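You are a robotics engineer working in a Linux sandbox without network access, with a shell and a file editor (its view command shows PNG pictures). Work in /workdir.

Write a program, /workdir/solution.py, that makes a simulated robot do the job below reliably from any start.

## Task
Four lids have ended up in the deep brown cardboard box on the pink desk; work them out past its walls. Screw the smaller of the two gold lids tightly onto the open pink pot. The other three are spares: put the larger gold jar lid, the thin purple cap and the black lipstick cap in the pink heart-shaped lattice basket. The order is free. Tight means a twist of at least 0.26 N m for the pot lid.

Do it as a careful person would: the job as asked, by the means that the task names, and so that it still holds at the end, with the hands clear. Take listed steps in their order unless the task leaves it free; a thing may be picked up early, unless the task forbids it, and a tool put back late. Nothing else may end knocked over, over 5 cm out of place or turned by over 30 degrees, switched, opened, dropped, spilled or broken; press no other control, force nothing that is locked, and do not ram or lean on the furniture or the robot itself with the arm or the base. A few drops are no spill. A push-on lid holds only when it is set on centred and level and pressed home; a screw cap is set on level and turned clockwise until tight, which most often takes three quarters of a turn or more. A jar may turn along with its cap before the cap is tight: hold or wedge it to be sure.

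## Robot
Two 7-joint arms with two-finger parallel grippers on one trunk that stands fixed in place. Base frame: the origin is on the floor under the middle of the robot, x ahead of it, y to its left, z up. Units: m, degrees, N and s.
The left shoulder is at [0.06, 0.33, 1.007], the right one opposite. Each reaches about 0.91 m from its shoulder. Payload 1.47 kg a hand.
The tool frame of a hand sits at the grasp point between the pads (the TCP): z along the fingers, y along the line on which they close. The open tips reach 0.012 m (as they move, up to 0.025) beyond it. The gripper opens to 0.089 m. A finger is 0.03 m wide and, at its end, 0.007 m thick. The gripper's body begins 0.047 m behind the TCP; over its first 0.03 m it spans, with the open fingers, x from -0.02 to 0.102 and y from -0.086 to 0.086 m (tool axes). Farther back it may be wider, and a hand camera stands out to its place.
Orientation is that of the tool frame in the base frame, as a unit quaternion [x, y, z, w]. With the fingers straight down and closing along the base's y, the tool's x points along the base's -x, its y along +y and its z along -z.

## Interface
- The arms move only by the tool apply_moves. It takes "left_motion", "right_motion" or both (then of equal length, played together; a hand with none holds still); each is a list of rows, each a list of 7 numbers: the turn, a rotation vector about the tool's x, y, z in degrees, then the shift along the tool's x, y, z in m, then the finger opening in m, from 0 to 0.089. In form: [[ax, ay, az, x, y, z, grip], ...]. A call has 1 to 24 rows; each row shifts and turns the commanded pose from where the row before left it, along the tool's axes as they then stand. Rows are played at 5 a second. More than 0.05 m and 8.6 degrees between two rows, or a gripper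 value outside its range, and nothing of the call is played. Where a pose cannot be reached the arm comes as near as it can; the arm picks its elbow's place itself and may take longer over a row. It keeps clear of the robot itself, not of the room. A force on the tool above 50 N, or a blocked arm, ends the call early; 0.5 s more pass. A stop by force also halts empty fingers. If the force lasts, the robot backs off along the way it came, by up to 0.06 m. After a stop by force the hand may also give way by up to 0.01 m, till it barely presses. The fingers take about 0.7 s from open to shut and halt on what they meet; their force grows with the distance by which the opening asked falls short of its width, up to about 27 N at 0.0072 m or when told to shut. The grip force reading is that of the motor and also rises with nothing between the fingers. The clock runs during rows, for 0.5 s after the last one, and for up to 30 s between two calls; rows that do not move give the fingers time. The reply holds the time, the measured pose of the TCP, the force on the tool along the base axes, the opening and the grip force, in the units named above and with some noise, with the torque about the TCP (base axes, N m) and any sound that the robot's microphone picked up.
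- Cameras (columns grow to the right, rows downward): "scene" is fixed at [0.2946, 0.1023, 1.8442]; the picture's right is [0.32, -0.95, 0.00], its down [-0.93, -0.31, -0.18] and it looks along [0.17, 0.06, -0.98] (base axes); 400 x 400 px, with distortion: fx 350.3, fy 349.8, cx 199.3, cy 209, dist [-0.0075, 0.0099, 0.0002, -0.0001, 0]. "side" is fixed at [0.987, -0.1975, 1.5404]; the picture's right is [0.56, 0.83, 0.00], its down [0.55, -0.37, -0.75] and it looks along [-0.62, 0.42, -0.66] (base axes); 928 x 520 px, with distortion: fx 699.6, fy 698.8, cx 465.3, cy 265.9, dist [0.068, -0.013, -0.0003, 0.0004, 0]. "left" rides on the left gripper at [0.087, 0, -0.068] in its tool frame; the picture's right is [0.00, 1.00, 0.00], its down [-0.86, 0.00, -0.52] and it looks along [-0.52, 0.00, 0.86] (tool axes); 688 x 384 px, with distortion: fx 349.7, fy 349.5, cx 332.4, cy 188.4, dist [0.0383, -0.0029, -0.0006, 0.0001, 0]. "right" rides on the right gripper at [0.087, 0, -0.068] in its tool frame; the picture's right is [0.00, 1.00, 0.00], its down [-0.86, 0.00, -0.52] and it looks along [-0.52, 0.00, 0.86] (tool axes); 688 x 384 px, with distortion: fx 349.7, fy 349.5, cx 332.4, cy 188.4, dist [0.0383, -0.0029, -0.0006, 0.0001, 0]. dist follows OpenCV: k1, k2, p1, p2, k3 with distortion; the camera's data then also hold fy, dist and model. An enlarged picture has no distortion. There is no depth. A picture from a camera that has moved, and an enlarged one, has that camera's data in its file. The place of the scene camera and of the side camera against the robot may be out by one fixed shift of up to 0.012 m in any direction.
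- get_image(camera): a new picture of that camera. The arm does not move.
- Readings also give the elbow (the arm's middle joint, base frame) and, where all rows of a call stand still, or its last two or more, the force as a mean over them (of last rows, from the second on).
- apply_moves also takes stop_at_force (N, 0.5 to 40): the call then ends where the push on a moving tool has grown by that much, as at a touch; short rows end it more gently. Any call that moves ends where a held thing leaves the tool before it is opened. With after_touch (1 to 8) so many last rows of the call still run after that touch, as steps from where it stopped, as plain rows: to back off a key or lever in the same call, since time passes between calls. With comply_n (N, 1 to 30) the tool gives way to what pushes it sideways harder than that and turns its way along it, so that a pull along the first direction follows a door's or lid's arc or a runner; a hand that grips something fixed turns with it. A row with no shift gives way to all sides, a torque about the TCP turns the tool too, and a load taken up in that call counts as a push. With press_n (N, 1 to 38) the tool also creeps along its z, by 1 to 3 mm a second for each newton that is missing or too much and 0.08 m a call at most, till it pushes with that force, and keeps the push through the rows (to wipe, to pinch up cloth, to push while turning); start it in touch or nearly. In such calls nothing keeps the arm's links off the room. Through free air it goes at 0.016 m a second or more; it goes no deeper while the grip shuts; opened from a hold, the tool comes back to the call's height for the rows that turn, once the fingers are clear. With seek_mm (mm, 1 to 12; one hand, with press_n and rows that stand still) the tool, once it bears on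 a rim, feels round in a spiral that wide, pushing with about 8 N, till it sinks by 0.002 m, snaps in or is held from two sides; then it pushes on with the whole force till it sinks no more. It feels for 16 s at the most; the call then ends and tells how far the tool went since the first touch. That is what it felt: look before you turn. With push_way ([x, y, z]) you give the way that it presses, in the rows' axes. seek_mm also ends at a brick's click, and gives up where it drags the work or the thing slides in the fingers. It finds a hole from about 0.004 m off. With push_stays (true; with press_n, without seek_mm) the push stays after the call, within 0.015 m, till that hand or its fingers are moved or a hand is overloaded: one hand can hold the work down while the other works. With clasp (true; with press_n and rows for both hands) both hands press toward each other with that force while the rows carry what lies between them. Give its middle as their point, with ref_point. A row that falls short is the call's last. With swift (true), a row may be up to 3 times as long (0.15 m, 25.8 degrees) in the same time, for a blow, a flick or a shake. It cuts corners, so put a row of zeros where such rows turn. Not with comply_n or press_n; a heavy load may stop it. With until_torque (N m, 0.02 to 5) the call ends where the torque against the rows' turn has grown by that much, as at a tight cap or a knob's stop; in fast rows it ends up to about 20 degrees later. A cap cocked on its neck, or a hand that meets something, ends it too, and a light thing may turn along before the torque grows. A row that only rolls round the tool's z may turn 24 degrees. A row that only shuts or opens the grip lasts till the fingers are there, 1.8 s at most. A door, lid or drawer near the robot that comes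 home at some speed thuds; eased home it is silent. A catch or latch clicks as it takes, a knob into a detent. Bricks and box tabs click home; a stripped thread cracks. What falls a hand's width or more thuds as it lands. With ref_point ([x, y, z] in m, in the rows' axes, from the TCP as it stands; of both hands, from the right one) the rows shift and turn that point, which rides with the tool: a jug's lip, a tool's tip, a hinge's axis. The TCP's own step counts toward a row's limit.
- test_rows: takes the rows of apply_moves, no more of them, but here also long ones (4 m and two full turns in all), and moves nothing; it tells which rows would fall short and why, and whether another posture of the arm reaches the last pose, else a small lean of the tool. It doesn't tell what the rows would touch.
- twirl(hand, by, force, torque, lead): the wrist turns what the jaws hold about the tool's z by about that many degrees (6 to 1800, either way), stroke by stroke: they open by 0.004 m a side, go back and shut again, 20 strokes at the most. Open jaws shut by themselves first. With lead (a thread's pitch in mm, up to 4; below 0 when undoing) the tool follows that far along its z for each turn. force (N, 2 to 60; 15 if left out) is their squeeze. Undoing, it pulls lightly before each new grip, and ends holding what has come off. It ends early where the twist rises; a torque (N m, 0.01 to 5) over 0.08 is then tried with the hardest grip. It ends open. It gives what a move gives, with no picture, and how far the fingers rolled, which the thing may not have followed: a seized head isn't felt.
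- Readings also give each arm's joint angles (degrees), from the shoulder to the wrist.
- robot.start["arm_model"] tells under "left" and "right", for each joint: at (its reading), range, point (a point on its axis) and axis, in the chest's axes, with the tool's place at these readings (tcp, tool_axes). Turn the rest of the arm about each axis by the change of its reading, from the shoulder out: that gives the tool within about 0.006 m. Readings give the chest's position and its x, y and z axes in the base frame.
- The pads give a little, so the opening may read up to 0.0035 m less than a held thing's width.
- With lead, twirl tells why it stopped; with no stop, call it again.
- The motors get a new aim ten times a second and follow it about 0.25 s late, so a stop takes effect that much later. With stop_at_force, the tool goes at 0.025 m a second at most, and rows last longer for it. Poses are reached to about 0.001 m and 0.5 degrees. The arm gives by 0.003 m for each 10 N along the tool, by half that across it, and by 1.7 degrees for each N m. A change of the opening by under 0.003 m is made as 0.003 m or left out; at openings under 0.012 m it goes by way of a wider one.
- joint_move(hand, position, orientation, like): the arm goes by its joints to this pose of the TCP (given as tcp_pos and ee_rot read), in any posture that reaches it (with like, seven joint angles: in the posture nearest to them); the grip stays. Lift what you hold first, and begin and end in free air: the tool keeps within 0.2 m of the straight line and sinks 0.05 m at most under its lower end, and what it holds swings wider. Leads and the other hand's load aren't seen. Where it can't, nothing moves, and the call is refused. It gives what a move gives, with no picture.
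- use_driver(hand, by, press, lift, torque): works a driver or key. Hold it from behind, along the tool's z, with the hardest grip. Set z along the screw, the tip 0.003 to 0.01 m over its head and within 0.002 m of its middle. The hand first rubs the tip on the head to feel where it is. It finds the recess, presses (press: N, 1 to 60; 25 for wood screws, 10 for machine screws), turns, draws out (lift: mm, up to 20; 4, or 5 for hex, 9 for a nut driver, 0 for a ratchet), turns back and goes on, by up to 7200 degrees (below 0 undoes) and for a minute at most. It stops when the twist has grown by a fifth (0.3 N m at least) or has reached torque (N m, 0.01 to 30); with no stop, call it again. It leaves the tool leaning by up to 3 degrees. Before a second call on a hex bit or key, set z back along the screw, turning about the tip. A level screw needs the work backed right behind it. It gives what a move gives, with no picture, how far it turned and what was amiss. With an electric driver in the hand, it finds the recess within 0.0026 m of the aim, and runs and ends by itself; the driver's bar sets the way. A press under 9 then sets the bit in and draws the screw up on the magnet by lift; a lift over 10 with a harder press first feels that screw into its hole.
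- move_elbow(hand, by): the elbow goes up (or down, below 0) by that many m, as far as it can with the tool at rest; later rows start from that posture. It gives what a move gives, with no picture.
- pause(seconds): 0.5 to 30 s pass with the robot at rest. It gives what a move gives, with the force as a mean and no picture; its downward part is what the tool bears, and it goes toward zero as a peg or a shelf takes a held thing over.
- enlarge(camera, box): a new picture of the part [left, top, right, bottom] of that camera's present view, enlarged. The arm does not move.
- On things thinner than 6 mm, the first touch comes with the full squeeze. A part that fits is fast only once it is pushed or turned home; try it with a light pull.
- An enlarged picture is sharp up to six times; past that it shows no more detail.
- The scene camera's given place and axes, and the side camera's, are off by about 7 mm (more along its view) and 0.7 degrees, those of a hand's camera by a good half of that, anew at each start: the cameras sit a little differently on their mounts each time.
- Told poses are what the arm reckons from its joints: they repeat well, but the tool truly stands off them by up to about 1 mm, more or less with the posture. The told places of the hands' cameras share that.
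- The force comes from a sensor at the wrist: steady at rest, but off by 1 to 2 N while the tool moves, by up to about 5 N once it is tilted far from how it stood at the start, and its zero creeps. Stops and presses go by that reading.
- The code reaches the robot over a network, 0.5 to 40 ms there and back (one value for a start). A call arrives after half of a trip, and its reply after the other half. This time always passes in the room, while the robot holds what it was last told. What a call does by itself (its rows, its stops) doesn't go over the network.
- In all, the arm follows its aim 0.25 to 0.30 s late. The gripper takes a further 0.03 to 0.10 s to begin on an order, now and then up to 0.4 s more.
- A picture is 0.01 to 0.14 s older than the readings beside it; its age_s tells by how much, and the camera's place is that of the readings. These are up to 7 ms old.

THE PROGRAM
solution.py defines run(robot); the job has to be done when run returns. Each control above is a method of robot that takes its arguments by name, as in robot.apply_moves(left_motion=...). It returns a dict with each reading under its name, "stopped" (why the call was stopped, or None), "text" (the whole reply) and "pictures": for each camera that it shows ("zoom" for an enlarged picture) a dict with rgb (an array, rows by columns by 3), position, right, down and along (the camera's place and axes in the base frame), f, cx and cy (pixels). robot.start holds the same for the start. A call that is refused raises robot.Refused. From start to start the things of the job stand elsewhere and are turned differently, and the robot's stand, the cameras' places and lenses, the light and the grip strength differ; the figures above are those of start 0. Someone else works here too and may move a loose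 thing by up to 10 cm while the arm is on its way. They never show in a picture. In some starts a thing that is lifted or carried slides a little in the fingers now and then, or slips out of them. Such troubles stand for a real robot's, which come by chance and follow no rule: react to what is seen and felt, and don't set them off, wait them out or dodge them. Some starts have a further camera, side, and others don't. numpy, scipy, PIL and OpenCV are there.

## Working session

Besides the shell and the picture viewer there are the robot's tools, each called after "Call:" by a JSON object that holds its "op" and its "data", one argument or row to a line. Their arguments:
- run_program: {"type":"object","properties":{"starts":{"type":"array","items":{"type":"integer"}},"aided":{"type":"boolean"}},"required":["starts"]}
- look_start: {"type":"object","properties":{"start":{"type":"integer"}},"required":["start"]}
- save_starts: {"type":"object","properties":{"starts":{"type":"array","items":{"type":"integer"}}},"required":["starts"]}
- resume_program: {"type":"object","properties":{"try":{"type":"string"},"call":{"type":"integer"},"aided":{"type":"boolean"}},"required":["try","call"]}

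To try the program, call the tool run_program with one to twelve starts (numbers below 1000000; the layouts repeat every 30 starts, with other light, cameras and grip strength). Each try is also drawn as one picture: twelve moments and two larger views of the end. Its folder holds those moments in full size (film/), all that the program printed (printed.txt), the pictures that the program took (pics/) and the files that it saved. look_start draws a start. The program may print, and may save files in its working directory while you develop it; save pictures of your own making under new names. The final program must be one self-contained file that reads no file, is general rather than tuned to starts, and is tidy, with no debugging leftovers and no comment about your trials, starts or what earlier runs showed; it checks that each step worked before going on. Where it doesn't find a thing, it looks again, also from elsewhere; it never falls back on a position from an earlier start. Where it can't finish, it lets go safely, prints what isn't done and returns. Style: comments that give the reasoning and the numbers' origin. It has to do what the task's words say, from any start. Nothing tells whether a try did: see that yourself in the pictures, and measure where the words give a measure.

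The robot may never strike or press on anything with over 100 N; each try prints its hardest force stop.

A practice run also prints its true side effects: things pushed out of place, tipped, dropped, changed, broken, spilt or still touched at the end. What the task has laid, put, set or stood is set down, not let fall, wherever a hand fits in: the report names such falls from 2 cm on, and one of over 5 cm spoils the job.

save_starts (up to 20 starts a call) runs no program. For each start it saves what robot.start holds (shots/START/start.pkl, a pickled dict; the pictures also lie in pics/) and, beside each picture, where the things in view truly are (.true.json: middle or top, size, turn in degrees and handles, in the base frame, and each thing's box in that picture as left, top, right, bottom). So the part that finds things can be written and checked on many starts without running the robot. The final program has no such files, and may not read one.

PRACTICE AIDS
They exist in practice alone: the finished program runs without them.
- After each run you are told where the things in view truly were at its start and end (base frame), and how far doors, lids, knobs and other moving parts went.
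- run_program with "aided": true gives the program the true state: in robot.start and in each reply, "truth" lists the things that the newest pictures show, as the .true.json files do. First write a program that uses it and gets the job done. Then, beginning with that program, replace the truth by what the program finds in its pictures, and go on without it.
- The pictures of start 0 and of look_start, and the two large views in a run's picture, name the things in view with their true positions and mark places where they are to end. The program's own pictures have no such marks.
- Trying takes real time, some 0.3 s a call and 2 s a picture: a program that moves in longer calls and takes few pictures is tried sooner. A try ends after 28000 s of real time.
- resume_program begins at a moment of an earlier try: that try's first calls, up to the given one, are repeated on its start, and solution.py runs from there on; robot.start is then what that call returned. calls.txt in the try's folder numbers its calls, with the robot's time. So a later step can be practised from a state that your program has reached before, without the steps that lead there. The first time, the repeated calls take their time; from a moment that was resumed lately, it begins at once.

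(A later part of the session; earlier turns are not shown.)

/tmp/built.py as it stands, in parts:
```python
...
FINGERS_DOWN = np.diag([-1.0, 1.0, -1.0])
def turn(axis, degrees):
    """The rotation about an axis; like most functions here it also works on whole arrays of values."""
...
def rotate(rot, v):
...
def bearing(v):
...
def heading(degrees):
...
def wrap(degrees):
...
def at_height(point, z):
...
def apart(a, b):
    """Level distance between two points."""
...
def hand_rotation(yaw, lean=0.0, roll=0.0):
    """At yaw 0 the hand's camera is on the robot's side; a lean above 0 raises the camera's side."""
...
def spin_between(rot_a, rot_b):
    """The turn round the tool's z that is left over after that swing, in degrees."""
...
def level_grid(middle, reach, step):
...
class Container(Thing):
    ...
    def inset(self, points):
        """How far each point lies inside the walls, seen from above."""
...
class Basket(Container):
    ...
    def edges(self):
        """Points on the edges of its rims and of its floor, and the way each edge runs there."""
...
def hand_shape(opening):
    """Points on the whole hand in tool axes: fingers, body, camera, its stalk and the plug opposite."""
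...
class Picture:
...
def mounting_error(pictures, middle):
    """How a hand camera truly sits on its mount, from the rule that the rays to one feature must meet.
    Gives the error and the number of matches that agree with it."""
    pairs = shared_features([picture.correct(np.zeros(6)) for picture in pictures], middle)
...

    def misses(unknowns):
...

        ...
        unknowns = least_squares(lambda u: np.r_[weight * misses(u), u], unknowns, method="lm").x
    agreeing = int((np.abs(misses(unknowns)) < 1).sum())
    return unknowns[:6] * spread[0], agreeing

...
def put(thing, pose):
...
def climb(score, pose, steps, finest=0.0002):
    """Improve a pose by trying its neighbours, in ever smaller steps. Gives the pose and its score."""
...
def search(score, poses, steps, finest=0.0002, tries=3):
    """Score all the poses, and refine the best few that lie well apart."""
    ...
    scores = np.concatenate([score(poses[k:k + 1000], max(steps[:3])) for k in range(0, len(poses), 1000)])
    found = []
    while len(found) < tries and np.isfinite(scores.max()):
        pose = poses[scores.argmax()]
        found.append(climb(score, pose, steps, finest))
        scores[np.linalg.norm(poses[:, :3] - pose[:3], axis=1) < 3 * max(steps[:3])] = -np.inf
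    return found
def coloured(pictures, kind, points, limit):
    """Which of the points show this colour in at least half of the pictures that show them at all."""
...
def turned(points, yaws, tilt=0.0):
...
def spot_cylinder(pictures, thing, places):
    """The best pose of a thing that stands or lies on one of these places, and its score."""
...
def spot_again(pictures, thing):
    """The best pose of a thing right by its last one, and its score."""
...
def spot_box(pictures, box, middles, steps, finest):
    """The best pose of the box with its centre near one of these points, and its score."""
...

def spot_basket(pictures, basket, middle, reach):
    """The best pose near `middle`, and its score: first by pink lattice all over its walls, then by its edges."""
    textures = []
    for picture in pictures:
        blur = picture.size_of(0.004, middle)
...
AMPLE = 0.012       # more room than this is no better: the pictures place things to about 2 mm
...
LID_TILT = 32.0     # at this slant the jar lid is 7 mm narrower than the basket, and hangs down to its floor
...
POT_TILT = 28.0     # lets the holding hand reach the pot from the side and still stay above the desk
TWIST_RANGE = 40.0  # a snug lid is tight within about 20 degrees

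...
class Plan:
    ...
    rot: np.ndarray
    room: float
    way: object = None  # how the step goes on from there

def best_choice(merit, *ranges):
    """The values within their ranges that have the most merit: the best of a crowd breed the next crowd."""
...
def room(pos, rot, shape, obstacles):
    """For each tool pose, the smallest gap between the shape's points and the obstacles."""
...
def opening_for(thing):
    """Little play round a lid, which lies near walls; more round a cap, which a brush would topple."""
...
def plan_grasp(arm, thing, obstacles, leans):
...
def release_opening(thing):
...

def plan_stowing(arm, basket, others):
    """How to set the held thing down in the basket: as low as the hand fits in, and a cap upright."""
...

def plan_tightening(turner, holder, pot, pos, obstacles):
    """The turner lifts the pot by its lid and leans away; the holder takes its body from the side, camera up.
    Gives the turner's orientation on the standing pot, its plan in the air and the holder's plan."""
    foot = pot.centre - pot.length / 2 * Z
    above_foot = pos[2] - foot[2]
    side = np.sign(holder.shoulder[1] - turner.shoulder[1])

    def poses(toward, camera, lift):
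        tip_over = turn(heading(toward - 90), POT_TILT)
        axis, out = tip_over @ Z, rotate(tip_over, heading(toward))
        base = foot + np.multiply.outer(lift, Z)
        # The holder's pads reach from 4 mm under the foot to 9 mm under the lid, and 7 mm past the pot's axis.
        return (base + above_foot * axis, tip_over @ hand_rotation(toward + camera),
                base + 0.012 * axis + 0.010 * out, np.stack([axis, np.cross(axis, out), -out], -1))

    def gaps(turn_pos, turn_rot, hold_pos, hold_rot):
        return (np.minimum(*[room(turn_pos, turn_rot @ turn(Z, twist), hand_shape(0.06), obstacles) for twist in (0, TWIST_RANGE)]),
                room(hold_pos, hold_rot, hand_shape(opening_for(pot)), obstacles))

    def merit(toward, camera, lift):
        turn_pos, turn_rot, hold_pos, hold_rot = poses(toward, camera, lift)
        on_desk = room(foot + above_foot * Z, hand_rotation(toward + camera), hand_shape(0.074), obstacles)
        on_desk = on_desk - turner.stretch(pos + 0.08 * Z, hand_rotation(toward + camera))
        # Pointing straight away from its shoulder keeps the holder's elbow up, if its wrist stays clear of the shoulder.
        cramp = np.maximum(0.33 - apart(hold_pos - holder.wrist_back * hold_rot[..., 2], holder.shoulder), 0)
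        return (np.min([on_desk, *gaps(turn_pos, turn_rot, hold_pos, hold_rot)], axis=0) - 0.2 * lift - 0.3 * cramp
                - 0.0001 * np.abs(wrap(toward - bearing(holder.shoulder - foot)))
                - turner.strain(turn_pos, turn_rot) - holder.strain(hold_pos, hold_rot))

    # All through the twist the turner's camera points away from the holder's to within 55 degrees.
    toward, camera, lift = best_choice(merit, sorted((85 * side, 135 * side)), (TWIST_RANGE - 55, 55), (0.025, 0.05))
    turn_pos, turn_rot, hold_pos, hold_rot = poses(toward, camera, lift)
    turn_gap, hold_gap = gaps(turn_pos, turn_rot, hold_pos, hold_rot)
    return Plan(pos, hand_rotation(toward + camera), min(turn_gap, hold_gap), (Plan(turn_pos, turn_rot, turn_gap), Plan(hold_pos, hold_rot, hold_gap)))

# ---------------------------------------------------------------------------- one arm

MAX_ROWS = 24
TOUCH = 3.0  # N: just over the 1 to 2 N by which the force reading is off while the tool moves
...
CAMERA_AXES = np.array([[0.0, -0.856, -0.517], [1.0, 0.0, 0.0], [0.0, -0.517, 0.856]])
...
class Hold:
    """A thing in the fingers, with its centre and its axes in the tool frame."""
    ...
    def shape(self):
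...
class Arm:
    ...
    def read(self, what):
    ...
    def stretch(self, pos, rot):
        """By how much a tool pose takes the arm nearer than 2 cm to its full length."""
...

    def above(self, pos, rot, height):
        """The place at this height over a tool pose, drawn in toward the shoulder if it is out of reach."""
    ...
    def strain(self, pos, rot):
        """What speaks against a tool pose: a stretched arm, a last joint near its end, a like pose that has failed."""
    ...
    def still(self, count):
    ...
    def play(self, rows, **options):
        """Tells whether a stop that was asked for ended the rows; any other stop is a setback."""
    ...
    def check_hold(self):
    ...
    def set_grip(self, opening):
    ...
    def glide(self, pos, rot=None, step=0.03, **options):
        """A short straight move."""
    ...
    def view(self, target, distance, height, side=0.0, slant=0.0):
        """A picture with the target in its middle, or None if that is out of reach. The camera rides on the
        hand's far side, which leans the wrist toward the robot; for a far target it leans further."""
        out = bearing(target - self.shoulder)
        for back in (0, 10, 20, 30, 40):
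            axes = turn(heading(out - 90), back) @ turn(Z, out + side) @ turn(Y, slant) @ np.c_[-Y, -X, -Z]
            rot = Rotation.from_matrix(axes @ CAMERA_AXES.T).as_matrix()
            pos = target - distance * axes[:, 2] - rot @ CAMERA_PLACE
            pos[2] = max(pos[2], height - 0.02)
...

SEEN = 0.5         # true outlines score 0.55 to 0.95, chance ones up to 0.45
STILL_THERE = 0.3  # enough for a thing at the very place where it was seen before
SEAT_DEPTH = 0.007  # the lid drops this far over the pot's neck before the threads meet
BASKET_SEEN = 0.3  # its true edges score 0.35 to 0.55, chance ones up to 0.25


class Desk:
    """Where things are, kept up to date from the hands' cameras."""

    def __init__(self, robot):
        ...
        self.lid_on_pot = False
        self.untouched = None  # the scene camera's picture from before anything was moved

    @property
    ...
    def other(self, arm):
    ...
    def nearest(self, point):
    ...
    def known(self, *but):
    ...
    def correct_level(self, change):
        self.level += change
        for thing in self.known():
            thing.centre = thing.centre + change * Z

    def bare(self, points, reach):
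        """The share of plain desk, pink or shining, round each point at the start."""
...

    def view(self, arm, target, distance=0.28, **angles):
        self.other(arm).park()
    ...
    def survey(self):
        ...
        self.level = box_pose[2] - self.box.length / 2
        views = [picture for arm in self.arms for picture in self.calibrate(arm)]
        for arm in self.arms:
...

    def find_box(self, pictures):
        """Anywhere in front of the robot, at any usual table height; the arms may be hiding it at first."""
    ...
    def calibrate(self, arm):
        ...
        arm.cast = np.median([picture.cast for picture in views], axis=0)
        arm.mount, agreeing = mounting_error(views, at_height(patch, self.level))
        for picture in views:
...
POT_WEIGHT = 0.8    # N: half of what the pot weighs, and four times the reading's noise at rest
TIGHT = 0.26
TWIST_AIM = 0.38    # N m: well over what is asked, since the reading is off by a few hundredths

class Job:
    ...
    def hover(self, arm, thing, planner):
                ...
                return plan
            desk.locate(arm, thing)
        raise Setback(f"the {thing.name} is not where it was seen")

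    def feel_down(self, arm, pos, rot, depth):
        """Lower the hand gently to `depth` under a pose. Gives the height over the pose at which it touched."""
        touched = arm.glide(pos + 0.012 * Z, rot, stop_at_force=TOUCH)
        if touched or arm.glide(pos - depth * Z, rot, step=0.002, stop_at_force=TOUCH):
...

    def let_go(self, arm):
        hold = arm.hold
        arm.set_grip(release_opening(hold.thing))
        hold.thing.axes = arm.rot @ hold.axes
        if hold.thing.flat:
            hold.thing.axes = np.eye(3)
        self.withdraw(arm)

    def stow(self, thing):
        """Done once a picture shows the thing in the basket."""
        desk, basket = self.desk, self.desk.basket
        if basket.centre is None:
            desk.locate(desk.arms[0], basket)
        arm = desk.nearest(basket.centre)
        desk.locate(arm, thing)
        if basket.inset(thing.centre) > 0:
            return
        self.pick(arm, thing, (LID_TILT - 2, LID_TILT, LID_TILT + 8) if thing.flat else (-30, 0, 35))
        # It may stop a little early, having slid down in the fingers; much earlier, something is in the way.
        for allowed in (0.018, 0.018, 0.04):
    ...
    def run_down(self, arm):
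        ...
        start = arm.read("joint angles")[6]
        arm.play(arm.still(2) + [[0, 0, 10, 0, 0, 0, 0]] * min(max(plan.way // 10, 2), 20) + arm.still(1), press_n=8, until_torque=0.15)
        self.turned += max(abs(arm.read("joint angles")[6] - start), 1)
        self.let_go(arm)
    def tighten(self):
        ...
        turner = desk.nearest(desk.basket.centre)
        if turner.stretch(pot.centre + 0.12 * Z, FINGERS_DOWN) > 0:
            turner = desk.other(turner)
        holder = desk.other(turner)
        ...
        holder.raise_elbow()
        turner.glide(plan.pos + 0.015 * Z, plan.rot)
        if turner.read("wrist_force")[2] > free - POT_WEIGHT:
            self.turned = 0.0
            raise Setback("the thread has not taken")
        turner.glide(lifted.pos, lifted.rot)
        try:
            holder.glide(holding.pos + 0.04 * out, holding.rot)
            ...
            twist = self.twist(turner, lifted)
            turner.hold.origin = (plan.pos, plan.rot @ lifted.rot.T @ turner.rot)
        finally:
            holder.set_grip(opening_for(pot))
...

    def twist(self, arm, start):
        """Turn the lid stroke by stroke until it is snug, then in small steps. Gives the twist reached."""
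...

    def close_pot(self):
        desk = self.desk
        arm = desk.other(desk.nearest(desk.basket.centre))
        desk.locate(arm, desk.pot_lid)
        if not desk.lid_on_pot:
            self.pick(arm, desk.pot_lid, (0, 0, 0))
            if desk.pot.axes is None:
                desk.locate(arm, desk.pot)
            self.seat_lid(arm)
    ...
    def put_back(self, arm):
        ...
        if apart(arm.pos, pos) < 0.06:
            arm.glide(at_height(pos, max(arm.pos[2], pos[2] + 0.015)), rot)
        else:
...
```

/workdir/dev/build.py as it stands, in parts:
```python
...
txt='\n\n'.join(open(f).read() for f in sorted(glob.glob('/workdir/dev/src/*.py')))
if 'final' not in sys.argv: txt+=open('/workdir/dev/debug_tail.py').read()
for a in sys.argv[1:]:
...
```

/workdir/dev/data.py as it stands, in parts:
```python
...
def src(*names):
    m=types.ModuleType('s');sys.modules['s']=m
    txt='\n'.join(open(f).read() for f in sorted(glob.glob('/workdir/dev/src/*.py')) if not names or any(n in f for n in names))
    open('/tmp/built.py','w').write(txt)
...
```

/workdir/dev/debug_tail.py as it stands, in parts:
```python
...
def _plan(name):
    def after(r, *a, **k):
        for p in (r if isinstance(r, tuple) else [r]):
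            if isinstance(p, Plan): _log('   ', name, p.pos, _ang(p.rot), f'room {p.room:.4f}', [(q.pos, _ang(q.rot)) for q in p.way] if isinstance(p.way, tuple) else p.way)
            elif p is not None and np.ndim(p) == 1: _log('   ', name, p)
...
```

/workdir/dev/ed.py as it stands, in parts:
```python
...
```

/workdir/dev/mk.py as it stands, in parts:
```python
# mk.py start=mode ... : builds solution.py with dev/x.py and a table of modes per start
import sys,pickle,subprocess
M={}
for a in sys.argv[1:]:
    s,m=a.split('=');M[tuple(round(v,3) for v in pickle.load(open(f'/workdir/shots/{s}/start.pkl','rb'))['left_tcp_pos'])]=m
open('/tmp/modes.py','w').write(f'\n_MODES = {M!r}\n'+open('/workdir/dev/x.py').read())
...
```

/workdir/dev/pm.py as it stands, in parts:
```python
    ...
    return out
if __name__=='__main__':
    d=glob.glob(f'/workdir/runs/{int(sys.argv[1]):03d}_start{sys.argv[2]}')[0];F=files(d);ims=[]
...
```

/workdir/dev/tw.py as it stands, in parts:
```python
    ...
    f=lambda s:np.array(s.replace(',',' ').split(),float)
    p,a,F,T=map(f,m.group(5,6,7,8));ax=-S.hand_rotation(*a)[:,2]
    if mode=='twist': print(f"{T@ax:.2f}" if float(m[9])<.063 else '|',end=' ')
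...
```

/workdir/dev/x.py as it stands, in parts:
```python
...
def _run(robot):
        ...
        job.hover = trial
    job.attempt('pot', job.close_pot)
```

```bash
cd /workdir; python3 - <<'E'
import sys;sys.path.insert(0,'dev')
from ed import ed
ed('25','''def spot_basket(pictures, basket, middle, reach):
    """The best pose near `middle`, and its score: first by pink lattice all over its walls, then by its edges."""
''','''def spot_basket(pictures, basket, middle, reach):
    """The best pose near `middle`, and its score: first by pink lattice all over its walls, then by its edges.
    Its last pose is tried as well."""
''','''    found = []
    for pose, _ in search(lattice_score, turned(places, range(0, 180, 20)), [0.016, 0.016, 0, 10, 0], 0.004, tries=5):
        near = turned(level_grid(pose[:3], 0.018, 0.003), pose[3] + np.arange(-15, 16, 5))
        found += search(functools.partial(edge_score, pictures, basket), near, [0.002, 0.002, 0, 2, 0])
''','''    score, steps = functools.partial(edge_score, pictures, basket), [0.002, 0.002, 0, 2, 0]
    found = [] if basket.axes is None else [climb(score, np.r_[basket.centre, bearing(basket.axes[:, 0]), 0], steps)]
    for pose, _ in search(lattice_score, turned(places, range(0, 180, 20)), [0.016, 0.016, 0, 10, 0], 0.004, tries=5):
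        found += search(score, turned(level_grid(pose[:3], 0.018, 0.003), pose[3] + np.arange(-15, 16, 5)), steps)
''')
ed('40','''        hand's far side, which leans the wrist toward the robot; for a far target it leans further."""
''','''        hand's far side, which leans the wrist toward the robot; for a far target it leans further.
        A load hides the picture's lower half, so then the target is put in the middle of the upper one."""
''','''            rot = Rotation.from_matrix(axes @ CAMERA_AXES.T).as_matrix()
''','''            rot = Rotation.from_matrix(axes @ turn(X, -14 * bool(self.hold)) @ CAMERA_AXES.T).as_matrix()
''')
ed('50',('SEEN = 0.5','class Desk'),'''SEEN = 0.5          # true outlines score 0.55 to 0.95, chance ones up to 0.45
BOX_SEEN = 0.4      # its outline runs past things of like colour, and scores less
BASKET_SEEN = 0.3   # its true edges score 0.35 to 0.55, chance ones up to 0.25
STILL_THERE = 0.6   # this share of those scores is enough at the very place where a thing was before
SEAT_DEPTH = 0.007  # the lid drops this far over the pot's neck before the threads meet


''','''        self.untouched = None  # the scene camera's picture from before anything was moved
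''','''        self.first_views = []  # pictures from before anything was moved
        self.boxed = []  # the things that they show in the box
''',('    def bare(self','    def view(self, arm'),'''    def bare_place(self):
        """The middle of a patch of plain desk that both arms can reach."""
        step, reach = 0.005, 0.3
        points = level_grid(at_height(self.box.centre, self.level), reach, step)
        bare = coloured(self.first_views, "pink", points, 0.1)
        for thing in self.known(self.basket):
            bare &= thing.gap(at_height(thing.centre, 0) + 0 * points + points * [1, 1, 0] - thing.centre * [1, 1, 0] + thing.centre[2] * Z) > 0
        bare = ndimage.binary_closing(bare.reshape(round(2 * reach / step) + 1, -1))  # over the desk's thin trim line
        free = np.minimum(ndimage.distance_transform_edt(bare).ravel() * step, 0.07)
        return points[np.argmax(free - sum(arm.stretch(points + 0.03 * Z, FINGERS_DOWN) for arm in self.arms) / 2)]

    def places(self, thing, middle, reach):
        """Points round `middle` on whatever would bear the thing there."""
        points = level_grid(at_height(middle, self.level), reach, 0.004)
        on_pot = points + (self.pot.length - SEAT_DEPTH) * Z
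        for base in self.known(thing):
            if isinstance(base, Container):
                points[base.inset(points) > 0, 2] += base.FLOOR
            elif base.flat and base.radius > thing.radius and thing is not self.pot:
                points[apart(points, base.centre) < base.radius, 2] = base.top
        return np.vstack([points, on_pot]) if thing is self.pot_lid and self.lid_on_pot else points

    def settle(self, thing, axes):
        """Note where a thing that was let go comes to rest: on its end or its side, on what lies under it."""
        upright = thing.flat or abs(axes[2, 2]) > 0.7
        rise = thing.length / 2 if upright else thing.radius
        put(thing, np.r_[self.places(thing, thing.centre, 0)[-1] + rise * Z, bearing(axes[:, 2]), 90 * (not upright)])

    def lookalike(self, thing, pose):
        """Whether this was on the desk already while the thing lay in the box, like the card reader's dark edge."""
        if thing not in self.boxed or any(base.inset(pose[:3]) > 0 for base in self.known() if isinstance(base, Container)):
            return False
        steps = [0.004, 0.004, 0, 6 * bool(pose[4]), 0]
        return any(climb(functools.partial(thing_score, [picture], thing), pose, steps, 0.001)[1] > SEEN
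                   for picture in self.first_views)

    def spot(self, picture, thing, middle, reach):
        """The best pose of a lid, a cap or the pot, and its score."""
        if thing.axes is not None:
            pose, score = spot_again([picture], thing)
            if score > SEEN * STILL_THERE:
                return pose, score
        places = self.places(thing, middle, reach)
        while True:
            pose, score = spot_cylinder([picture], thing, places)
            if score <= SEEN or not self.lookalike(thing, pose):
                return pose, score
            places = places[apart(places, pose) > 0.04]

    def see(self, picture, thing, middle, reach):
        """Look for a thing within `reach` of a point, and note its place if it shows."""
        if thing is self.basket:
            needed, (pose, score) = BASKET_SEEN, spot_basket([picture], thing, at_height(middle, self.level), reach)
        elif thing is self.box:
            middles = level_grid(at_height(middle, self.level + thing.length / 2), reach, 0.015)
            needed, (pose, score) = BOX_SEEN, spot_box([picture], thing, middles, [0.008, 0.008, 0, 4, 0], 0.0002)
        else:
            needed, (pose, score) = SEEN, self.spot(picture, thing, middle, reach)
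        if score <= needed:  # if it is partly hidden, the older place is the better one
            return score > needed * STILL_THERE and thing.axes is not None and apart(pose, thing.centre) < 0.007
        put(thing, pose)
        if thing is self.pot_lid and self.lid_on_pot:
            self.lid_on_pot = pose[2] > self.level + self.pot.length / 2
            if self.lid_on_pot:
                self.pot.centre = at_height(pose, self.level + self.pot.length / 2)
        return True

''',('        views = [picture for arm in self.arms','    def find_box'),'''        views = self.first_views = [picture for arm in self.arms for picture in self.calibrate(arm)]
        box_pose, _ = climb(functools.partial(outline_score, views, self.box), box_pose, [0.008, 0.008, 0.008, 4, 0])
        put(self.box, box_pose)
        self.level = box_pose[2] - self.box.length / 2
        any(self.see(picture, self.pot, self.box.centre, 0.5) for picture in views)
        self.boxed = [thing for thing in (self.pot_lid, self.jar_lid, *self.caps)
                      if any(self.see(picture, thing, self.box.centre, 0.12) for picture in views)]

''','''        for thing in self.known(self.basket):
            bare &= thing.gap(at_height(thing.centre, 0) + 0 * points + points * [1, 1, 0] - thing.centre * [1, 1, 0] + thing.centre[2] * Z) > 0
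''','''        for thing in self.known():
            bare &= thing.inset(points) < -0.02 if isinstance(thing, Container) else apart(points, thing.centre) > thing.radius + 0.02
''','arm.mount, agreeing =','arm.mount =')
ed('20','''    """How a hand camera truly sits on its mount, from the rule that the rays to one feature must meet.
    Gives the error and the number of matches that agree with it."""''','''    """How a hand camera truly sits on its mount, from the rule that the rays to one feature must meet."""''',
'''    agreeing = int((np.abs(misses(unknowns)) < 1).sum())
    return unknowns[:6] * spread[0], agreeing''','''    return unknowns[:6] * spread[0]''')
ed('30',('def plan_tightening',None),'''def plan_tightening(turner, holder, pot, pos, obstacles):
    """The turner lifts the pot by its lid and leans away; the holder takes its body from the side, camera up.
    Gives the turner's plan on the standing pot; its way holds the plans of both hands in the air."""
    foot = pot.centre - pot.length / 2 * Z
    above_foot = pos[2] - foot[2]
    side = np.sign(holder.shoulder[1] - turner.shoulder[1])
    open_hand, shut_hand = hand_shape(opening_for(pot)), hand_shape(2 * pot.radius)

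    def poses(toward, camera, lift):
        tip_over = turn(heading(toward - 90), POT_TILT)
        axis, out = tip_over @ Z, rotate(tip_over, heading(toward))
        base = foot + np.multiply.outer(lift, Z)
        # The holder's pads reach from 4 mm under the foot to 9 mm under the lid, and 7 mm past the pot's axis.
        return ((base + above_foot * axis, tip_over @ hand_rotation(toward + camera)),
                (base + 0.012 * axis + 0.010 * out, np.stack([axis, np.cross(axis, out), -out], -1)))

    def gap(toward, camera, lift, spin):
        (turn_pos, turn_rot), holding = poses(toward, camera, lift)
        return np.min([room(pos, hand_rotation(toward + camera + spin), open_hand, obstacles),
                       room(pos + LIFT * Z, hand_rotation(toward + camera + spin / 2), shut_hand, obstacles),
                       room(turn_pos, turn_rot, shut_hand, obstacles),
                       room(turn_pos, turn_rot @ turn(Z, TWIST_RANGE), shut_hand, obstacles),
                       room(*holding, open_hand, obstacles)], axis=0)

    def merit(toward, camera, lift, spin):
        turning, (hold_pos, hold_rot) = poses(toward, camera, lift)
        # Pointing straight away from its shoulder keeps the holder's elbow up, if its wrist stays clear of the shoulder.
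        cramp = np.maximum(0.33 - apart(hold_pos - holder.wrist_back * hold_rot[..., 2], holder.shoulder), 0)
        return (gap(toward, camera, lift, spin) - 0.2 * lift - 0.3 * cramp - 0.00002 * np.abs(spin)
                - 0.0001 * np.abs(wrap(toward - bearing(holder.shoulder - foot)))
                - turner.strain(pos + LIFT * Z, hand_rotation(toward + camera + spin))
                - turner.strain(*turning) - holder.strain(hold_pos, hold_rot))

    # All through the twist the turner's camera points away from the holder's to within 55 degrees.
    choice = best_choice(merit, sorted((85 * side, 135 * side)), (TWIST_RANGE - 55, 55), (0.025, 0.05), (-70, 70))
    toward, camera, lift, spin = choice
    return Plan(pos, hand_rotation(toward + camera + spin), gap(*choice), [Plan(*pose) for pose in poses(*choice[:3])])
''','''    room: float
''','''    room: float = AMPLE
''','''TWIST_RANGE = 40.0''','''LIFT = 0.03         # from here up, the fingers on the pot lid can turn beside the box's wall
TWIST_RANGE = 40.0''')
ed('60',('    def let_go(self','    def stow(self'),'''    def let_go(self, arm):
        hold = arm.hold
        arm.set_grip(release_opening(hold.thing))
        self.desk.settle(hold.thing, arm.rot @ hold.axes)
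        self.withdraw(arm)

    def bring_closer(self, arm, thing):
        """Set a thing down on the desk where the other arm can reach it."""
        desk = self.desk
        desk.locate(arm, thing)
        self.pick(arm, thing, (0, 0, 35) if thing.flat else (-30, 0, 35))
        pos, rot = arm.hold.origin
        place = at_height(desk.bare_place(), pos[2] - desk.box.FLOOR)
        plan = plan_setting_down(arm, place, desk.known())
        arm.hold.origin = (plan.pos, plan.rot)
        self.put_back(arm)

''','''        if basket.centre is None:
            desk.locate(desk.arms[0], basket)
        arm = desk.nearest(basket.centre)
        desk.locate(arm, thing)
        if basket.inset(thing.centre) > 0:
            return
        self.pick(arm, thing, (LID_TILT - 2, LID_TILT, LID_TILT + 8) if thing.flat else (-30, 0, 35))
''','''        if basket.axes is None:
            desk.locate(desk.arms[0], basket)
        arm = desk.nearest(basket.centre)
        desk.locate(arm if thing.centre is None or arm.reaches(thing.centre) else desk.nearest(thing.centre), thing)
        if basket.inset(thing.centre) > 0:
            return
        if not arm.reaches(thing.centre) and desk.other(arm).reaches(thing.centre):
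            self.bring_closer(desk.other(arm), thing)
            desk.locate(arm, thing)
        # To reach a far basket the hand leans back, so it takes the thing with that much less lean.
        back = np.degrees(arm.stretch(basket.centre + 0.08 * Z, FINGERS_DOWN) / arm.wrist_back)
        self.pick(arm, thing, np.array([-2, 0, 8]) + LID_TILT - back if thing.flat else (-30, -back, 35))
''','''        desk.locate(arm, thing)
        self.pick(arm, thing, (0, 0, 35) if thing.flat else (-30, 0, 35))
        pos, rot = arm.hold.origin
        place = at_height(desk.bare_place(), pos[2] - desk.box.FLOOR)
        plan = plan_setting_down(arm, place, desk.known())
''','''        self.pick(arm, thing, (0, 0, 35) if thing.flat else (-30, 0, 35))
        plan = plan_setting_down(arm, desk.bare_place(), desk.known())
''','''        if turner.stretch(pot.centre + 0.12 * Z, FINGERS_DOWN) > 0:
''','''        if not turner.reaches(pot.centre + 0.12 * Z):
''','''        turner.glide(plan.pos + 0.015 * Z, plan.rot)
''','''        turner.glide(plan.pos + 0.012 * Z, plan.rot)
''','''        turner.glide(lifted.pos, lifted.rot)
''','''        turner.glide(plan.pos + LIFT * Z, plan.rot)
        turner.glide(lifted.pos, lifted.rot)
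''','''            turner.hold.origin = (plan.pos, plan.rot @ lifted.rot.T @ turner.rot)
''','',('    def twist(self','    def close_pot'),'''    def regrip(self, arm, start):
        """Open, go back to the start of the stroke and shut. Gives the wrist's torque with open fingers."""
        hold = arm.hold
        arm.set_grip(release_opening(hold.thing))
        arm.glide(start.pos, start.rot)
        rest = arm.read("wrist_torque")
        arm.set_grip(0.0)
        arm.hold = hold
        arm.check_hold()
        return rest

    def twist(self, arm, start):
        """Turn the lid stroke by stroke until it is snug, then in small steps. Gives the twist reached."""
        rest, twist = self.regrip(arm, start), 0.0
        for _ in range(10):
            if twist < SNUG:
                arm.play([[0, 0, 4, 0, 0, 0, 0]] * int(TWIST_RANGE / 4), until_torque=SNUG)
            while spin_between(start.rot, arm.rot) < TWIST_RANGE - 2 and twist < TWIST_AIM:
                arm.play([[0, 0, 3, 0, 0, 0, 0]] + arm.still(2))
                twist = (rest - arm.read("wrist_torque")) @ start.rot[:, 2]
            self.turned += spin_between(start.rot, arm.rot)
            rest = self.regrip(arm, start)
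            if twist > TWIST_AIM:
                break
        return twist

''','until_torque=0.15)\n        self.turned','until_torque=SNUG)\n        self.turned','TIGHT = 0.26\n','SNUG = 0.15         # N m: five times the torque reading\'s noise\nTIGHT = 0.26\n',
'''        desk.locate(arm, desk.pot_lid)
        if not desk.lid_on_pot:
''','''        desk.locate(arm, desk.pot_lid)
        if not arm.reaches(desk.pot_lid.centre):
            arm = desk.nearest(desk.pot_lid.centre)
        if not desk.lid_on_pot:
''','max(arm.pos[2], pos[2] + 0.015)','max(arm.pos[2], pos[2] + LIFT)')
ed('40','''    def above(self''','''    def reaches(self, point):
        """Whether the upright hand can take something there."""
        return self.stretch(point + 0.02 * Z, FINGERS_DOWN) < 0.015

    def above(self''')
ed('30','def plan_stowing(','''def plan_setting_down(arm, place, obstacles):
    """How to set the held thing down at a place on the desk, leaning as it was taken."""
    hold = arm.hold

    def pose(yaw):
        rot = turn(Z, yaw) @ hold.origin[1]
        pos = place - rot @ hold.offset
        pos[..., 2] = place[2] - (hold.shape() @ hold.origin[1][2]).min()
        return pos, rot

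    def gap(pos, rot):
        return room(pos, rot, hand_shape(release_opening(hold.thing)), obstacles)

    pos, rot = pose(*best_choice(lambda yaw: gap(*pose(yaw)) - arm.strain(*pose(yaw)) - 1e-6 * np.abs(yaw), (-180, 180)))
    return Plan(pos, rot, gap(pos, rot))


def plan_stowing(''')
ed('dev/debug_tail.py','isinstance(p.way, tuple)','isinstance(p.way, list)')
E
cat > dev/t_plan.py <<'E'
import sys,time;sys.path.insert(0,'/workdir/dev')
from data import *
S=src();np.set_printoptions(precision=3,suppress=True,linewidth=200)
class R: pass
def ang(rot):
    y=rot[:,1];yaw=S.bearing(y)-90;r=(S.turn(S.Z,yaw)@S.FINGERS_DOWN).T@rot
    return np.round([yaw%360,np.degrees(np.arctan2(r[0,2],r[0,0])),np.degrees(np.arcsin(np.clip(y[2],-1,1)))])
def desk(s):
    r=R();r.start=pickle.load(open(f'/workdir/shots/{s}/start.pkl','rb'));d=S.Desk(r);T=truth(s);d.level=.775
    for t,k in zip(d.things,('box','basket','pot','lid','jar','black','purple')): S.put(t,np.r_[T[k],0,0])
    d.box.centre[2]+=.045
    return d
if __name__=='__main__':
  for s in range(30):
    d=desk(s);L,Rr=d.arms;pot=d.pot
    if not L.reaches(pot.centre+.12*S.Z): L,Rr=Rr,L
    t=time.time();p=S.plan_tightening(L,Rr,pot,S.at_height(pot.centre,pot.top+S.GRIP_HEIGHT),[d.box,d.basket])
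    print(s,L.name[0],pot.centre[:2],ang(p.rot)[0],f'{p.room:.4f}',ang(p.way[0].rot),round(p.way[0].pos[2],3),ang(p.way[1].rot)[0],round(time.time()-t,1))
E
python3 dev/t_plan.py
```

```text
0 l [ 0.397 -0.086] 245.0 0.0120 [257. -27.   7.] 0.852 271.0 2.1
1 l [ 0.441 -0.032] 240.0 0.0120 [242. -27.   6.] 0.852 254.0 2.1
2 l [ 0.407 -0.121] 225.0 0.0120 [252. -27.   7.] 0.852 266.0 1.9
3 l [0.367 0.03 ] 252.0 -0.0014 [256. -27.   7.] 0.852 270.0 1.9
4 l [0.363 0.025] 247.0 -0.0013 [256. -27.   7.] 0.852 270.0 2.0
5 l [0.466 0.038] 219.0 0.0120 [236. -28.   4.] 0.852 243.0 2.0
6 l [ 0.413 -0.103] 245.0 -0.0009 [252. -27.   7.] 0.852 265.0 1.8
7 l [0.41  0.152] 220.0 0.0120 [221. -27.   7.] 0.852 234.0 1.9
8 l [ 0.445 -0.074] 244.0 0.0120 [245. -28.   5.] 0.852 255.0 2.0
9 l [ 0.376 -0.036] 248.0 -0.0014 [259. -27.   7.] 0.852 272.0 1.9
10 r [ 0.552 -0.189] 157.0 0.0120 [156. -20. -20.] 0.852 113.0 2.1
11 l [0.35  0.038] 242.0 0.0118 [244. -27.   7.] 0.853 258.0 2.1
12 l [ 0.426 -0.037] 244.0 -0.0017 [246. -27.   7.] 0.852 259.0 2.0
13 l [0.42  0.105] 214.0 0.0120 [221. -28.   5.] 0.852 230.0 2.2
14 l [0.473 0.029] 210.0 0.0058 [212. -27.   7.] 0.877 225.0 2.0
15 l [0.404 0.113] 227.0 0.0120 [227. -28.   2.] 0.852 232.0 2.2
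16 l [ 0.413 -0.048] 243.0 0.0060 [250. -28.   5.] 0.852 259.0 2.0
17 l [0.464 0.079] 220.0 0.0120 [244. -28.   1.] 0.852 246.0 2.0
18 l [ 0.45  -0.039] 236.0 0.0120 [238. -27.   7.] 0.852 252.0 1.9
19 l [0.443 0.133] 218.0 0.0120 [219. -27.   6.] 0.852 230.0 1.9
20 l [0.374 0.013] 250.0 -0.0010 [255. -27.   7.] 0.852 268.0 1.9
21 l [ 0.391 -0.141] 239.0 0.0120 [256. -27.   7.] 0.852 269.0 1.8
22 l [ 0.407 -0.239] 245.0 0.0120 [250. -28.   5.] 0.852 259.0 2.0
23 l [0.462 0.146] 225.0 0.0120 [229. -28.   0.] 0.852 230.0 2.0
24 l [ 0.423 -0.016] 244.0 -0.0017 [246. -27.   6.] 0.852 258.0 2.0
25 l [ 0.426 -0.045] 243.0 -0.0017 [247. -27.   6.] 0.852 259.0 1.8
26 l [ 0.443 -0.088] 242.0 0.0120 [245. -27.   6.] 0.852 256.0 1.5
27 l [ 0.473 -0.037] 235.0 0.0007 [238. -27.   7.] 0.855 251.0 1.9
28 l [ 0.454 -0.12 ] 242.0 0.0120 [250. -28.   2.] 0.852 254.0 2.0
29 l [0.354 0.15 ] 241.0 0.0120 [241. -28.  -1.] 0.852 239.0 1.9
```

```bash
cd /workdir; cat > /tmp/t2.py <<'E'
import sys;sys.path.insert(0,'/workdir/dev')
from t_plan import *
for s in (3,9,24):
    d=desk(s);L,Rr=d.arms;pot=d.pot;foot=pot.centre-.022*S.Z
    print(s,pot.centre,'to shoulder',S.bearing(Rr.shoulder-foot))
    for toward in (-90,-100,-110,-120,-130):
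        tip=S.turn(S.heading(toward-90),28);axis=tip@S.Z;out=tip@S.heading(toward);rot=np.stack([axis,np.cross(axis,out),-out],-1);o=[]
        for lift in(.025,.035,.045,.055,.065):
            pos=foot+lift*S.Z+.012*axis+.01*out
            o.append(S.room(pos,rot,S.hand_shape(.073),[d.box]))
        print(toward,np.array(o)*1000,'wrist-shoulder',round(S.apart(pos-Rr.wrist_back*rot[:,2],Rr.shoulder),3))
E
python3 /tmp/t2.py
```

```text
3 [0.367 0.03  0.797] to shoulder -130.45545067981354
-90 [-1.5 -1.5 -1.5 -1.5 -1.5] wrist-shoulder 0.337
-100 [-1.923 -1.923 -1.923 -1.923  3.589] wrist-shoulder 0.304
-110 [ 4.615  4.615  5.739  7.132 11.938] wrist-shoulder 0.277
-120 [12. 12. 12. 12. 12.] wrist-shoulder 0.259
-130 [12. 12. 12. 12. 12.] wrist-shoulder 0.252
9 [ 0.376 -0.036  0.797] to shoulder -137.05646615098908
-90 [-1.772 -1.772 -1.772 -1.5   -1.5  ] wrist-shoulder 0.324
-100 [-1.97 -1.97 -1.97 -1.97 -1.97] wrist-shoulder 0.288
-110 [0.346 0.346 0.629 2.915 2.955] wrist-shoulder 0.255
-120 [4.73  4.73  4.73  4.73  4.744] wrist-shoulder 0.229
-130 [7.896 7.896 7.896 7.896 7.896] wrist-shoulder 0.214
24 [ 0.423 -0.016  0.797] to shoulder -139.13974314317642
-90 [-1.289 -1.289 -1.136 -0.833 -0.833] wrist-shoulder 0.375
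-100 [-1.589 -1.589 -1.589 -1.589 -1.589] wrist-shoulder 0.339
-110 [-1.385 -1.385 -0.261  2.122  5.944] wrist-shoulder 0.306
-120 [7.73  7.73  7.73  7.73  7.739] wrist-shoulder 0.281
-130 [10.896 10.896 10.896 10.896 10.896] wrist-shoulder 0.264
```

```bash
cd /workdir; python3 - <<'E'
import sys;sys.path.insert(0,'dev')
from ed import ed
ed('30',('    def poses(toward, camera, lift):',None),'''    def poses(toward, camera, back):
        tip_over = turn(heading(toward - 90), POT_TILT)
        axis, out = tip_over @ Z, rotate(tip_over, heading(toward))
        base = foot + 0.025 * Z - np.multiply.outer(back, X)  # low, so that a slip does no harm
        # The holder's pads reach from 4 mm under the foot to 9 mm under the lid, and 7 mm past the pot's axis.
        return ((base + above_foot * axis, tip_over @ hand_rotation(toward + camera)),
                (base + 0.012 * axis + 0.010 * out, np.stack([axis, np.cross(axis, out), -out], -1)))

    def gap(toward, camera, back, spin):
        (turn_pos, turn_rot), holding = poses(toward, camera, back)
        return np.min([room(pos, hand_rotation(toward + camera + spin), open_hand, obstacles),
                       room(pos + LIFT * Z, hand_rotation(toward + camera + spin / 2), shut_hand, obstacles),
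                       room(turn_pos, turn_rot, shut_hand, obstacles),
                       room(turn_pos, turn_rot @ turn(Z, TWIST_RANGE), shut_hand, obstacles),
                       room(*holding, open_hand, obstacles)], axis=0)

    def merit(toward, camera, back, spin):
        turning, (hold_pos, hold_rot) = poses(toward, camera, back)
        # Pointing straight away from its shoulder keeps the holder's elbow up, if its wrist stays clear of the shoulder.
        cramp = np.maximum(0.33 - apart(hold_pos - holder.wrist_back * hold_rot[..., 2], holder.shoulder), 0)
        least = gap(toward, camera, back, spin)
        return (least - 5 * np.maximum(0.005 - least, 0) - 0.4 * back - 2 * cramp**2 - 0.00002 * np.abs(spin)
                - 0.0001 * np.abs(wrap(toward - bearing(holder.shoulder - foot)))
                - turner.strain(pos + LIFT * Z, hand_rotation(toward + camera + spin))
                - turner.strain(*turning) - holder.strain(hold_pos, hold_rot))

    # All through the twist the turner's camera points away from the holder's to within 55 degrees.
    choice = best_choice(merit, sorted((85 * side, 135 * side)), (TWIST_RANGE - 55, 55), (0, 0.025), (-70, 70))
    toward, camera, _, spin = choice
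    return Plan(pos, hand_rotation(toward + camera + spin), gap(*choice), [Plan(*pose) for pose in poses(*choice[:3])])
''')
ed('dev/t_plan.py',"round(p.way[0].pos[2],3),","round(p.way[1].pos[0]-pot.centre[0],3),round(S.apart(p.way[1].pos-Rr.wrist_back*p.way[1].rot[:,2],Rr.shoulder),3),")
E
python3 dev/t_plan.py
cat > /tmp/t3.py <<'E'
import sys;sys.path.insert(0,'/workdir/dev')
from t_plan import *
d=desk(10);L,Rr=d.arms
dd=[r for r in RUNS if r.endswith('start10')][0]
d.first_views=calibrated(S,dd,'right')+calibrated(S,dd,'left')
place=d.bare_place();print('bare',place)
back=np.degrees(L.stretch(d.basket.centre+.08*S.Z,S.FINGERS_DOWN)/L.wrist_back);print(back)
for t in (d.jar_lid,*d.caps):
    if t.flat: t.centre=t.centre+[-.02,-.03,0]
    p=S.plan_grasp(Rr,t,d.known(t),(0,0,35) if t.flat else (-30,0,35));print(t.name,p.pos,ang(p.rot),p.room,Rr.stretch(p.pos,p.rot))
    Rr.hold=S.Hold(t,(t.centre-p.pos)@p.rot,p.rot.T@t.axes,(p.pos,p.rot));t.axes=None
    q=S.plan_setting_down(Rr,place,d.known());print('  down',q.pos,ang(q.rot),q.room,Rr.stretch(q.pos,q.rot))
    t.centre=q.pos+q.rot@Rr.hold.offset;d.settle(t,q.rot@Rr.hold.axes);print('  ',t.centre)
    p=S.plan_grasp(L,t,d.known(t),np.array([-2,0,8])+32-back if t.flat else (-30,-back,35));print('  left',p.pos,ang(p.rot),p.room,L.stretch(p.pos,p.rot))
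    L.hold=S.Hold(t,(t.centre-p.pos)@p.rot,p.rot.T@t.axes,(p.pos,p.rot));t.axes=None
    q=S.plan_stowing(L,d.basket,d.known(d.basket));low=(q.pos+L.hold.shape()@q.rot.T)[:,2].min()-.779
    print('  stow',q.pos,ang(q.rot),q.room,L.stretch(q.pos,q.rot),'drop',low,'tilt',np.degrees(np.arccos((q.rot@L.hold.axes)[2,2])))
    t.centre=q.pos+q.rot@L.hold.offset;d.settle(t,q.rot@L.hold.axes);print('  ',t.centre)
E
python3 /tmp/t3.py
```

```text
0 l [ 0.397 -0.086] 246.0 0.0120 [249. -27.   7.] -0.0 0.308 262.0 2.0
1 l [ 0.441 -0.032] 243.0 0.0120 [244. -28.   4.] -0.001 0.323 251.0 2.0
2 l [ 0.407 -0.121] 234.0 0.0120 [250. -27.   7.] -0.0 0.321 263.0 2.0
3 l [0.367 0.03 ] 219.0 0.0114 [239. -27.   6.] -0.009 0.272 251.0 1.9
4 l [0.363 0.025] 221.0 0.0118 [243. -28.   5.] -0.007 0.271 252.0 1.8
5 l [0.466 0.038] 219.0 0.0120 [238. -28.   2.] -0.001 0.349 242.0 1.8
6 l [ 0.413 -0.103] 224.0 0.0119 [250. -28.   2.] -0.01 0.284 254.0 2.0
7 l [0.41  0.152] 218.0 0.0120 [221. -27.   7.] -0.002 0.375 234.0 2.0
8 l [ 0.445 -0.074] 240.0 0.0120 [242. -27.   6.] -0.001 0.323 253.0 2.0
9 l [ 0.376 -0.036] 198.0 0.0114 [251. -28.   3.] -0.021 0.254 256.0 1.8
10 r [ 0.552 -0.189] 159.0 0.0120 [156. -20. -20.] -0.001 0.515 112.0 1.8
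11 l [0.35  0.038] 246.0 0.0120 [266. -28.  -4.] -0.002 0.288 258.0 1.6
12 l [ 0.426 -0.037] 194.0 0.0119 [251. -28.   3.] -0.021 0.302 256.0 1.7
13 l [0.42  0.105] 212.0 0.0120 [222. -28.   5.] -0.002 0.344 230.0 1.7
14 l [0.473 0.029] 209.0 0.0119 [241. -27.   6.] -0.017 0.36 252.0 1.7
15 l [0.404 0.113] 217.0 0.0120 [219. -27.   7.] -0.002 0.34 232.0 1.8
16 l [ 0.413 -0.048] 217.0 0.0120 [252. -28.   3.] -0.006 0.308 258.0 1.8
17 l [0.464 0.079] 222.0 0.0120 [245. -28.   1.] -0.001 0.377 246.0 1.9
18 l [ 0.45  -0.039] 235.0 0.0120 [237. -27.   7.] -0.001 0.324 250.0 1.8
19 l [0.443 0.133] 218.0 0.0120 [219. -27.   6.] -0.002 0.38 230.0 1.8
20 l [0.374 0.013] 201.0 0.0120 [247. -28.   3.] -0.02 0.267 254.0 1.7
21 l [ 0.391 -0.141] 248.0 0.0120 [254. -27.   7.] -0.0 0.324 268.0 1.8
22 l [ 0.407 -0.239] 242.0 0.0120 [251. -28.   4.] -0.001 0.324 257.0 2.0
23 l [0.462 0.146] 225.0 0.0120 [229. -28.   0.] -0.002 0.402 230.0 2.1
24 l [ 0.423 -0.016] 202.0 0.0120 [237. -27.   7.] -0.015 0.294 250.0 2.1
25 l [ 0.426 -0.045] 193.0 0.0120 [249. -28.   3.] -0.022 0.293 254.0 2.0
26 l [ 0.443 -0.088] 243.0 0.0120 [244. -28.   5.] -0.001 0.325 254.0 1.9
27 l [ 0.473 -0.037] 210.0 0.0113 [224. -27.   7.] -0.018 0.296 237.0 2.0
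28 l [ 0.454 -0.12 ] 234.0 0.0120 [250. -28.   2.] -0.001 0.334 254.0 2.1
29 l [0.354 0.15 ] 230.0 0.0120 [231. -28.   4.] -0.002 0.342 238.0 1.9
bare [ 0.56  -0.045  0.775]
15.795372628275635
jar lid [ 0.714 -0.158  0.798] [349.   5.   0.] 0.007846022554890413 0.0
  down [ 0.552 -0.038  0.794] [321.   5.   0.] 0.012 0.0
   [ 0.56  -0.045  0.782]
  left [ 0.566 -0.05   0.797] [145.  16.   0.] 0.012 0.0
  stow [0.797 0.199 0.814] [  0. -12.  -1.] -0.0009992941145928885 0.0 drop 0.0 tilt 28.305587457535268
   [0.811 0.199 0.786]
lipstick cap [ 0.685 -0.18   0.831] [206.  -0.   0.] 0.012 0.0
  down [ 0.56  -0.045  0.827] [206.  -0.   0.] 0.012 0.0
   [ 0.56  -0.045  0.796]
  left [ 0.556 -0.048  0.826] [ 35. -16.   0.] 0.012 0.0
  stow [0.819 0.217 0.848] [ 11. -17.  -1.] 0.003145131008832296 1.6801957189765265e-05 drop 0.017145131008832304 tilt 1.2264589786300628
   [0.824 0.217 0.814]
purple cap [ 0.675 -0.12   0.848] [162.   0.   0.] 0.012 0.0
  down [ 0.56  -0.045  0.844] [162.   0.   0.] 0.012 0.0
   [ 0.56  -0.045  0.804]
  left [ 0.563 -0.041  0.843] [238. -16.   0.] 0.012 0.0
  stow [0.82  0.154 0.852] [355. -20.  -3.] 0.0037295817111259906 0.0 drop 0.004682671131657656 tilt 4.966630357113219
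   [0.828 0.151 0.808]
```

```bash
cd /workdir; python3 - <<'E'
import sys;sys.path.insert(0,'dev')
from ed import ed
ed('dev/x.py',"    job.attempt('pot', job.close_pot)","""    if mode.startswith('tilt'):
        hover2 = job.hover
        def trial2(arm, thing, planner):
            plan = hover2(arm, thing, planner)
            if thing is desk.pot and not _STATE.get('tilted'):
                _STATE['tilted'] = True; plan.rot = plan.rot @ turn(Y, float(mode[4:]))
            return plan
        job.hover = trial2
    job.attempt('pot', job.close_pot)""")
ed('dev/tw.py',"ax=-S.hand_rotation(*a)[:,2]","ax=-(S.turn(S.Z,a[0])@S.FINGERS_DOWN@S.turn(S.X,a[2])@S.turn(S.Y,a[1]))[:,2]")
E
python3 dev/tw.py 20 19 | grep twist; python3 dev/mk.py 9=pot 25=tilt6 20=pot 1=tilt10; python3 -c "import solution"
```

```text
twist: | | -0.02 -0.02 | | -0.03 -0.14 0.21 0.23 0.25 0.28 0.31 | | 
1594 lines
```

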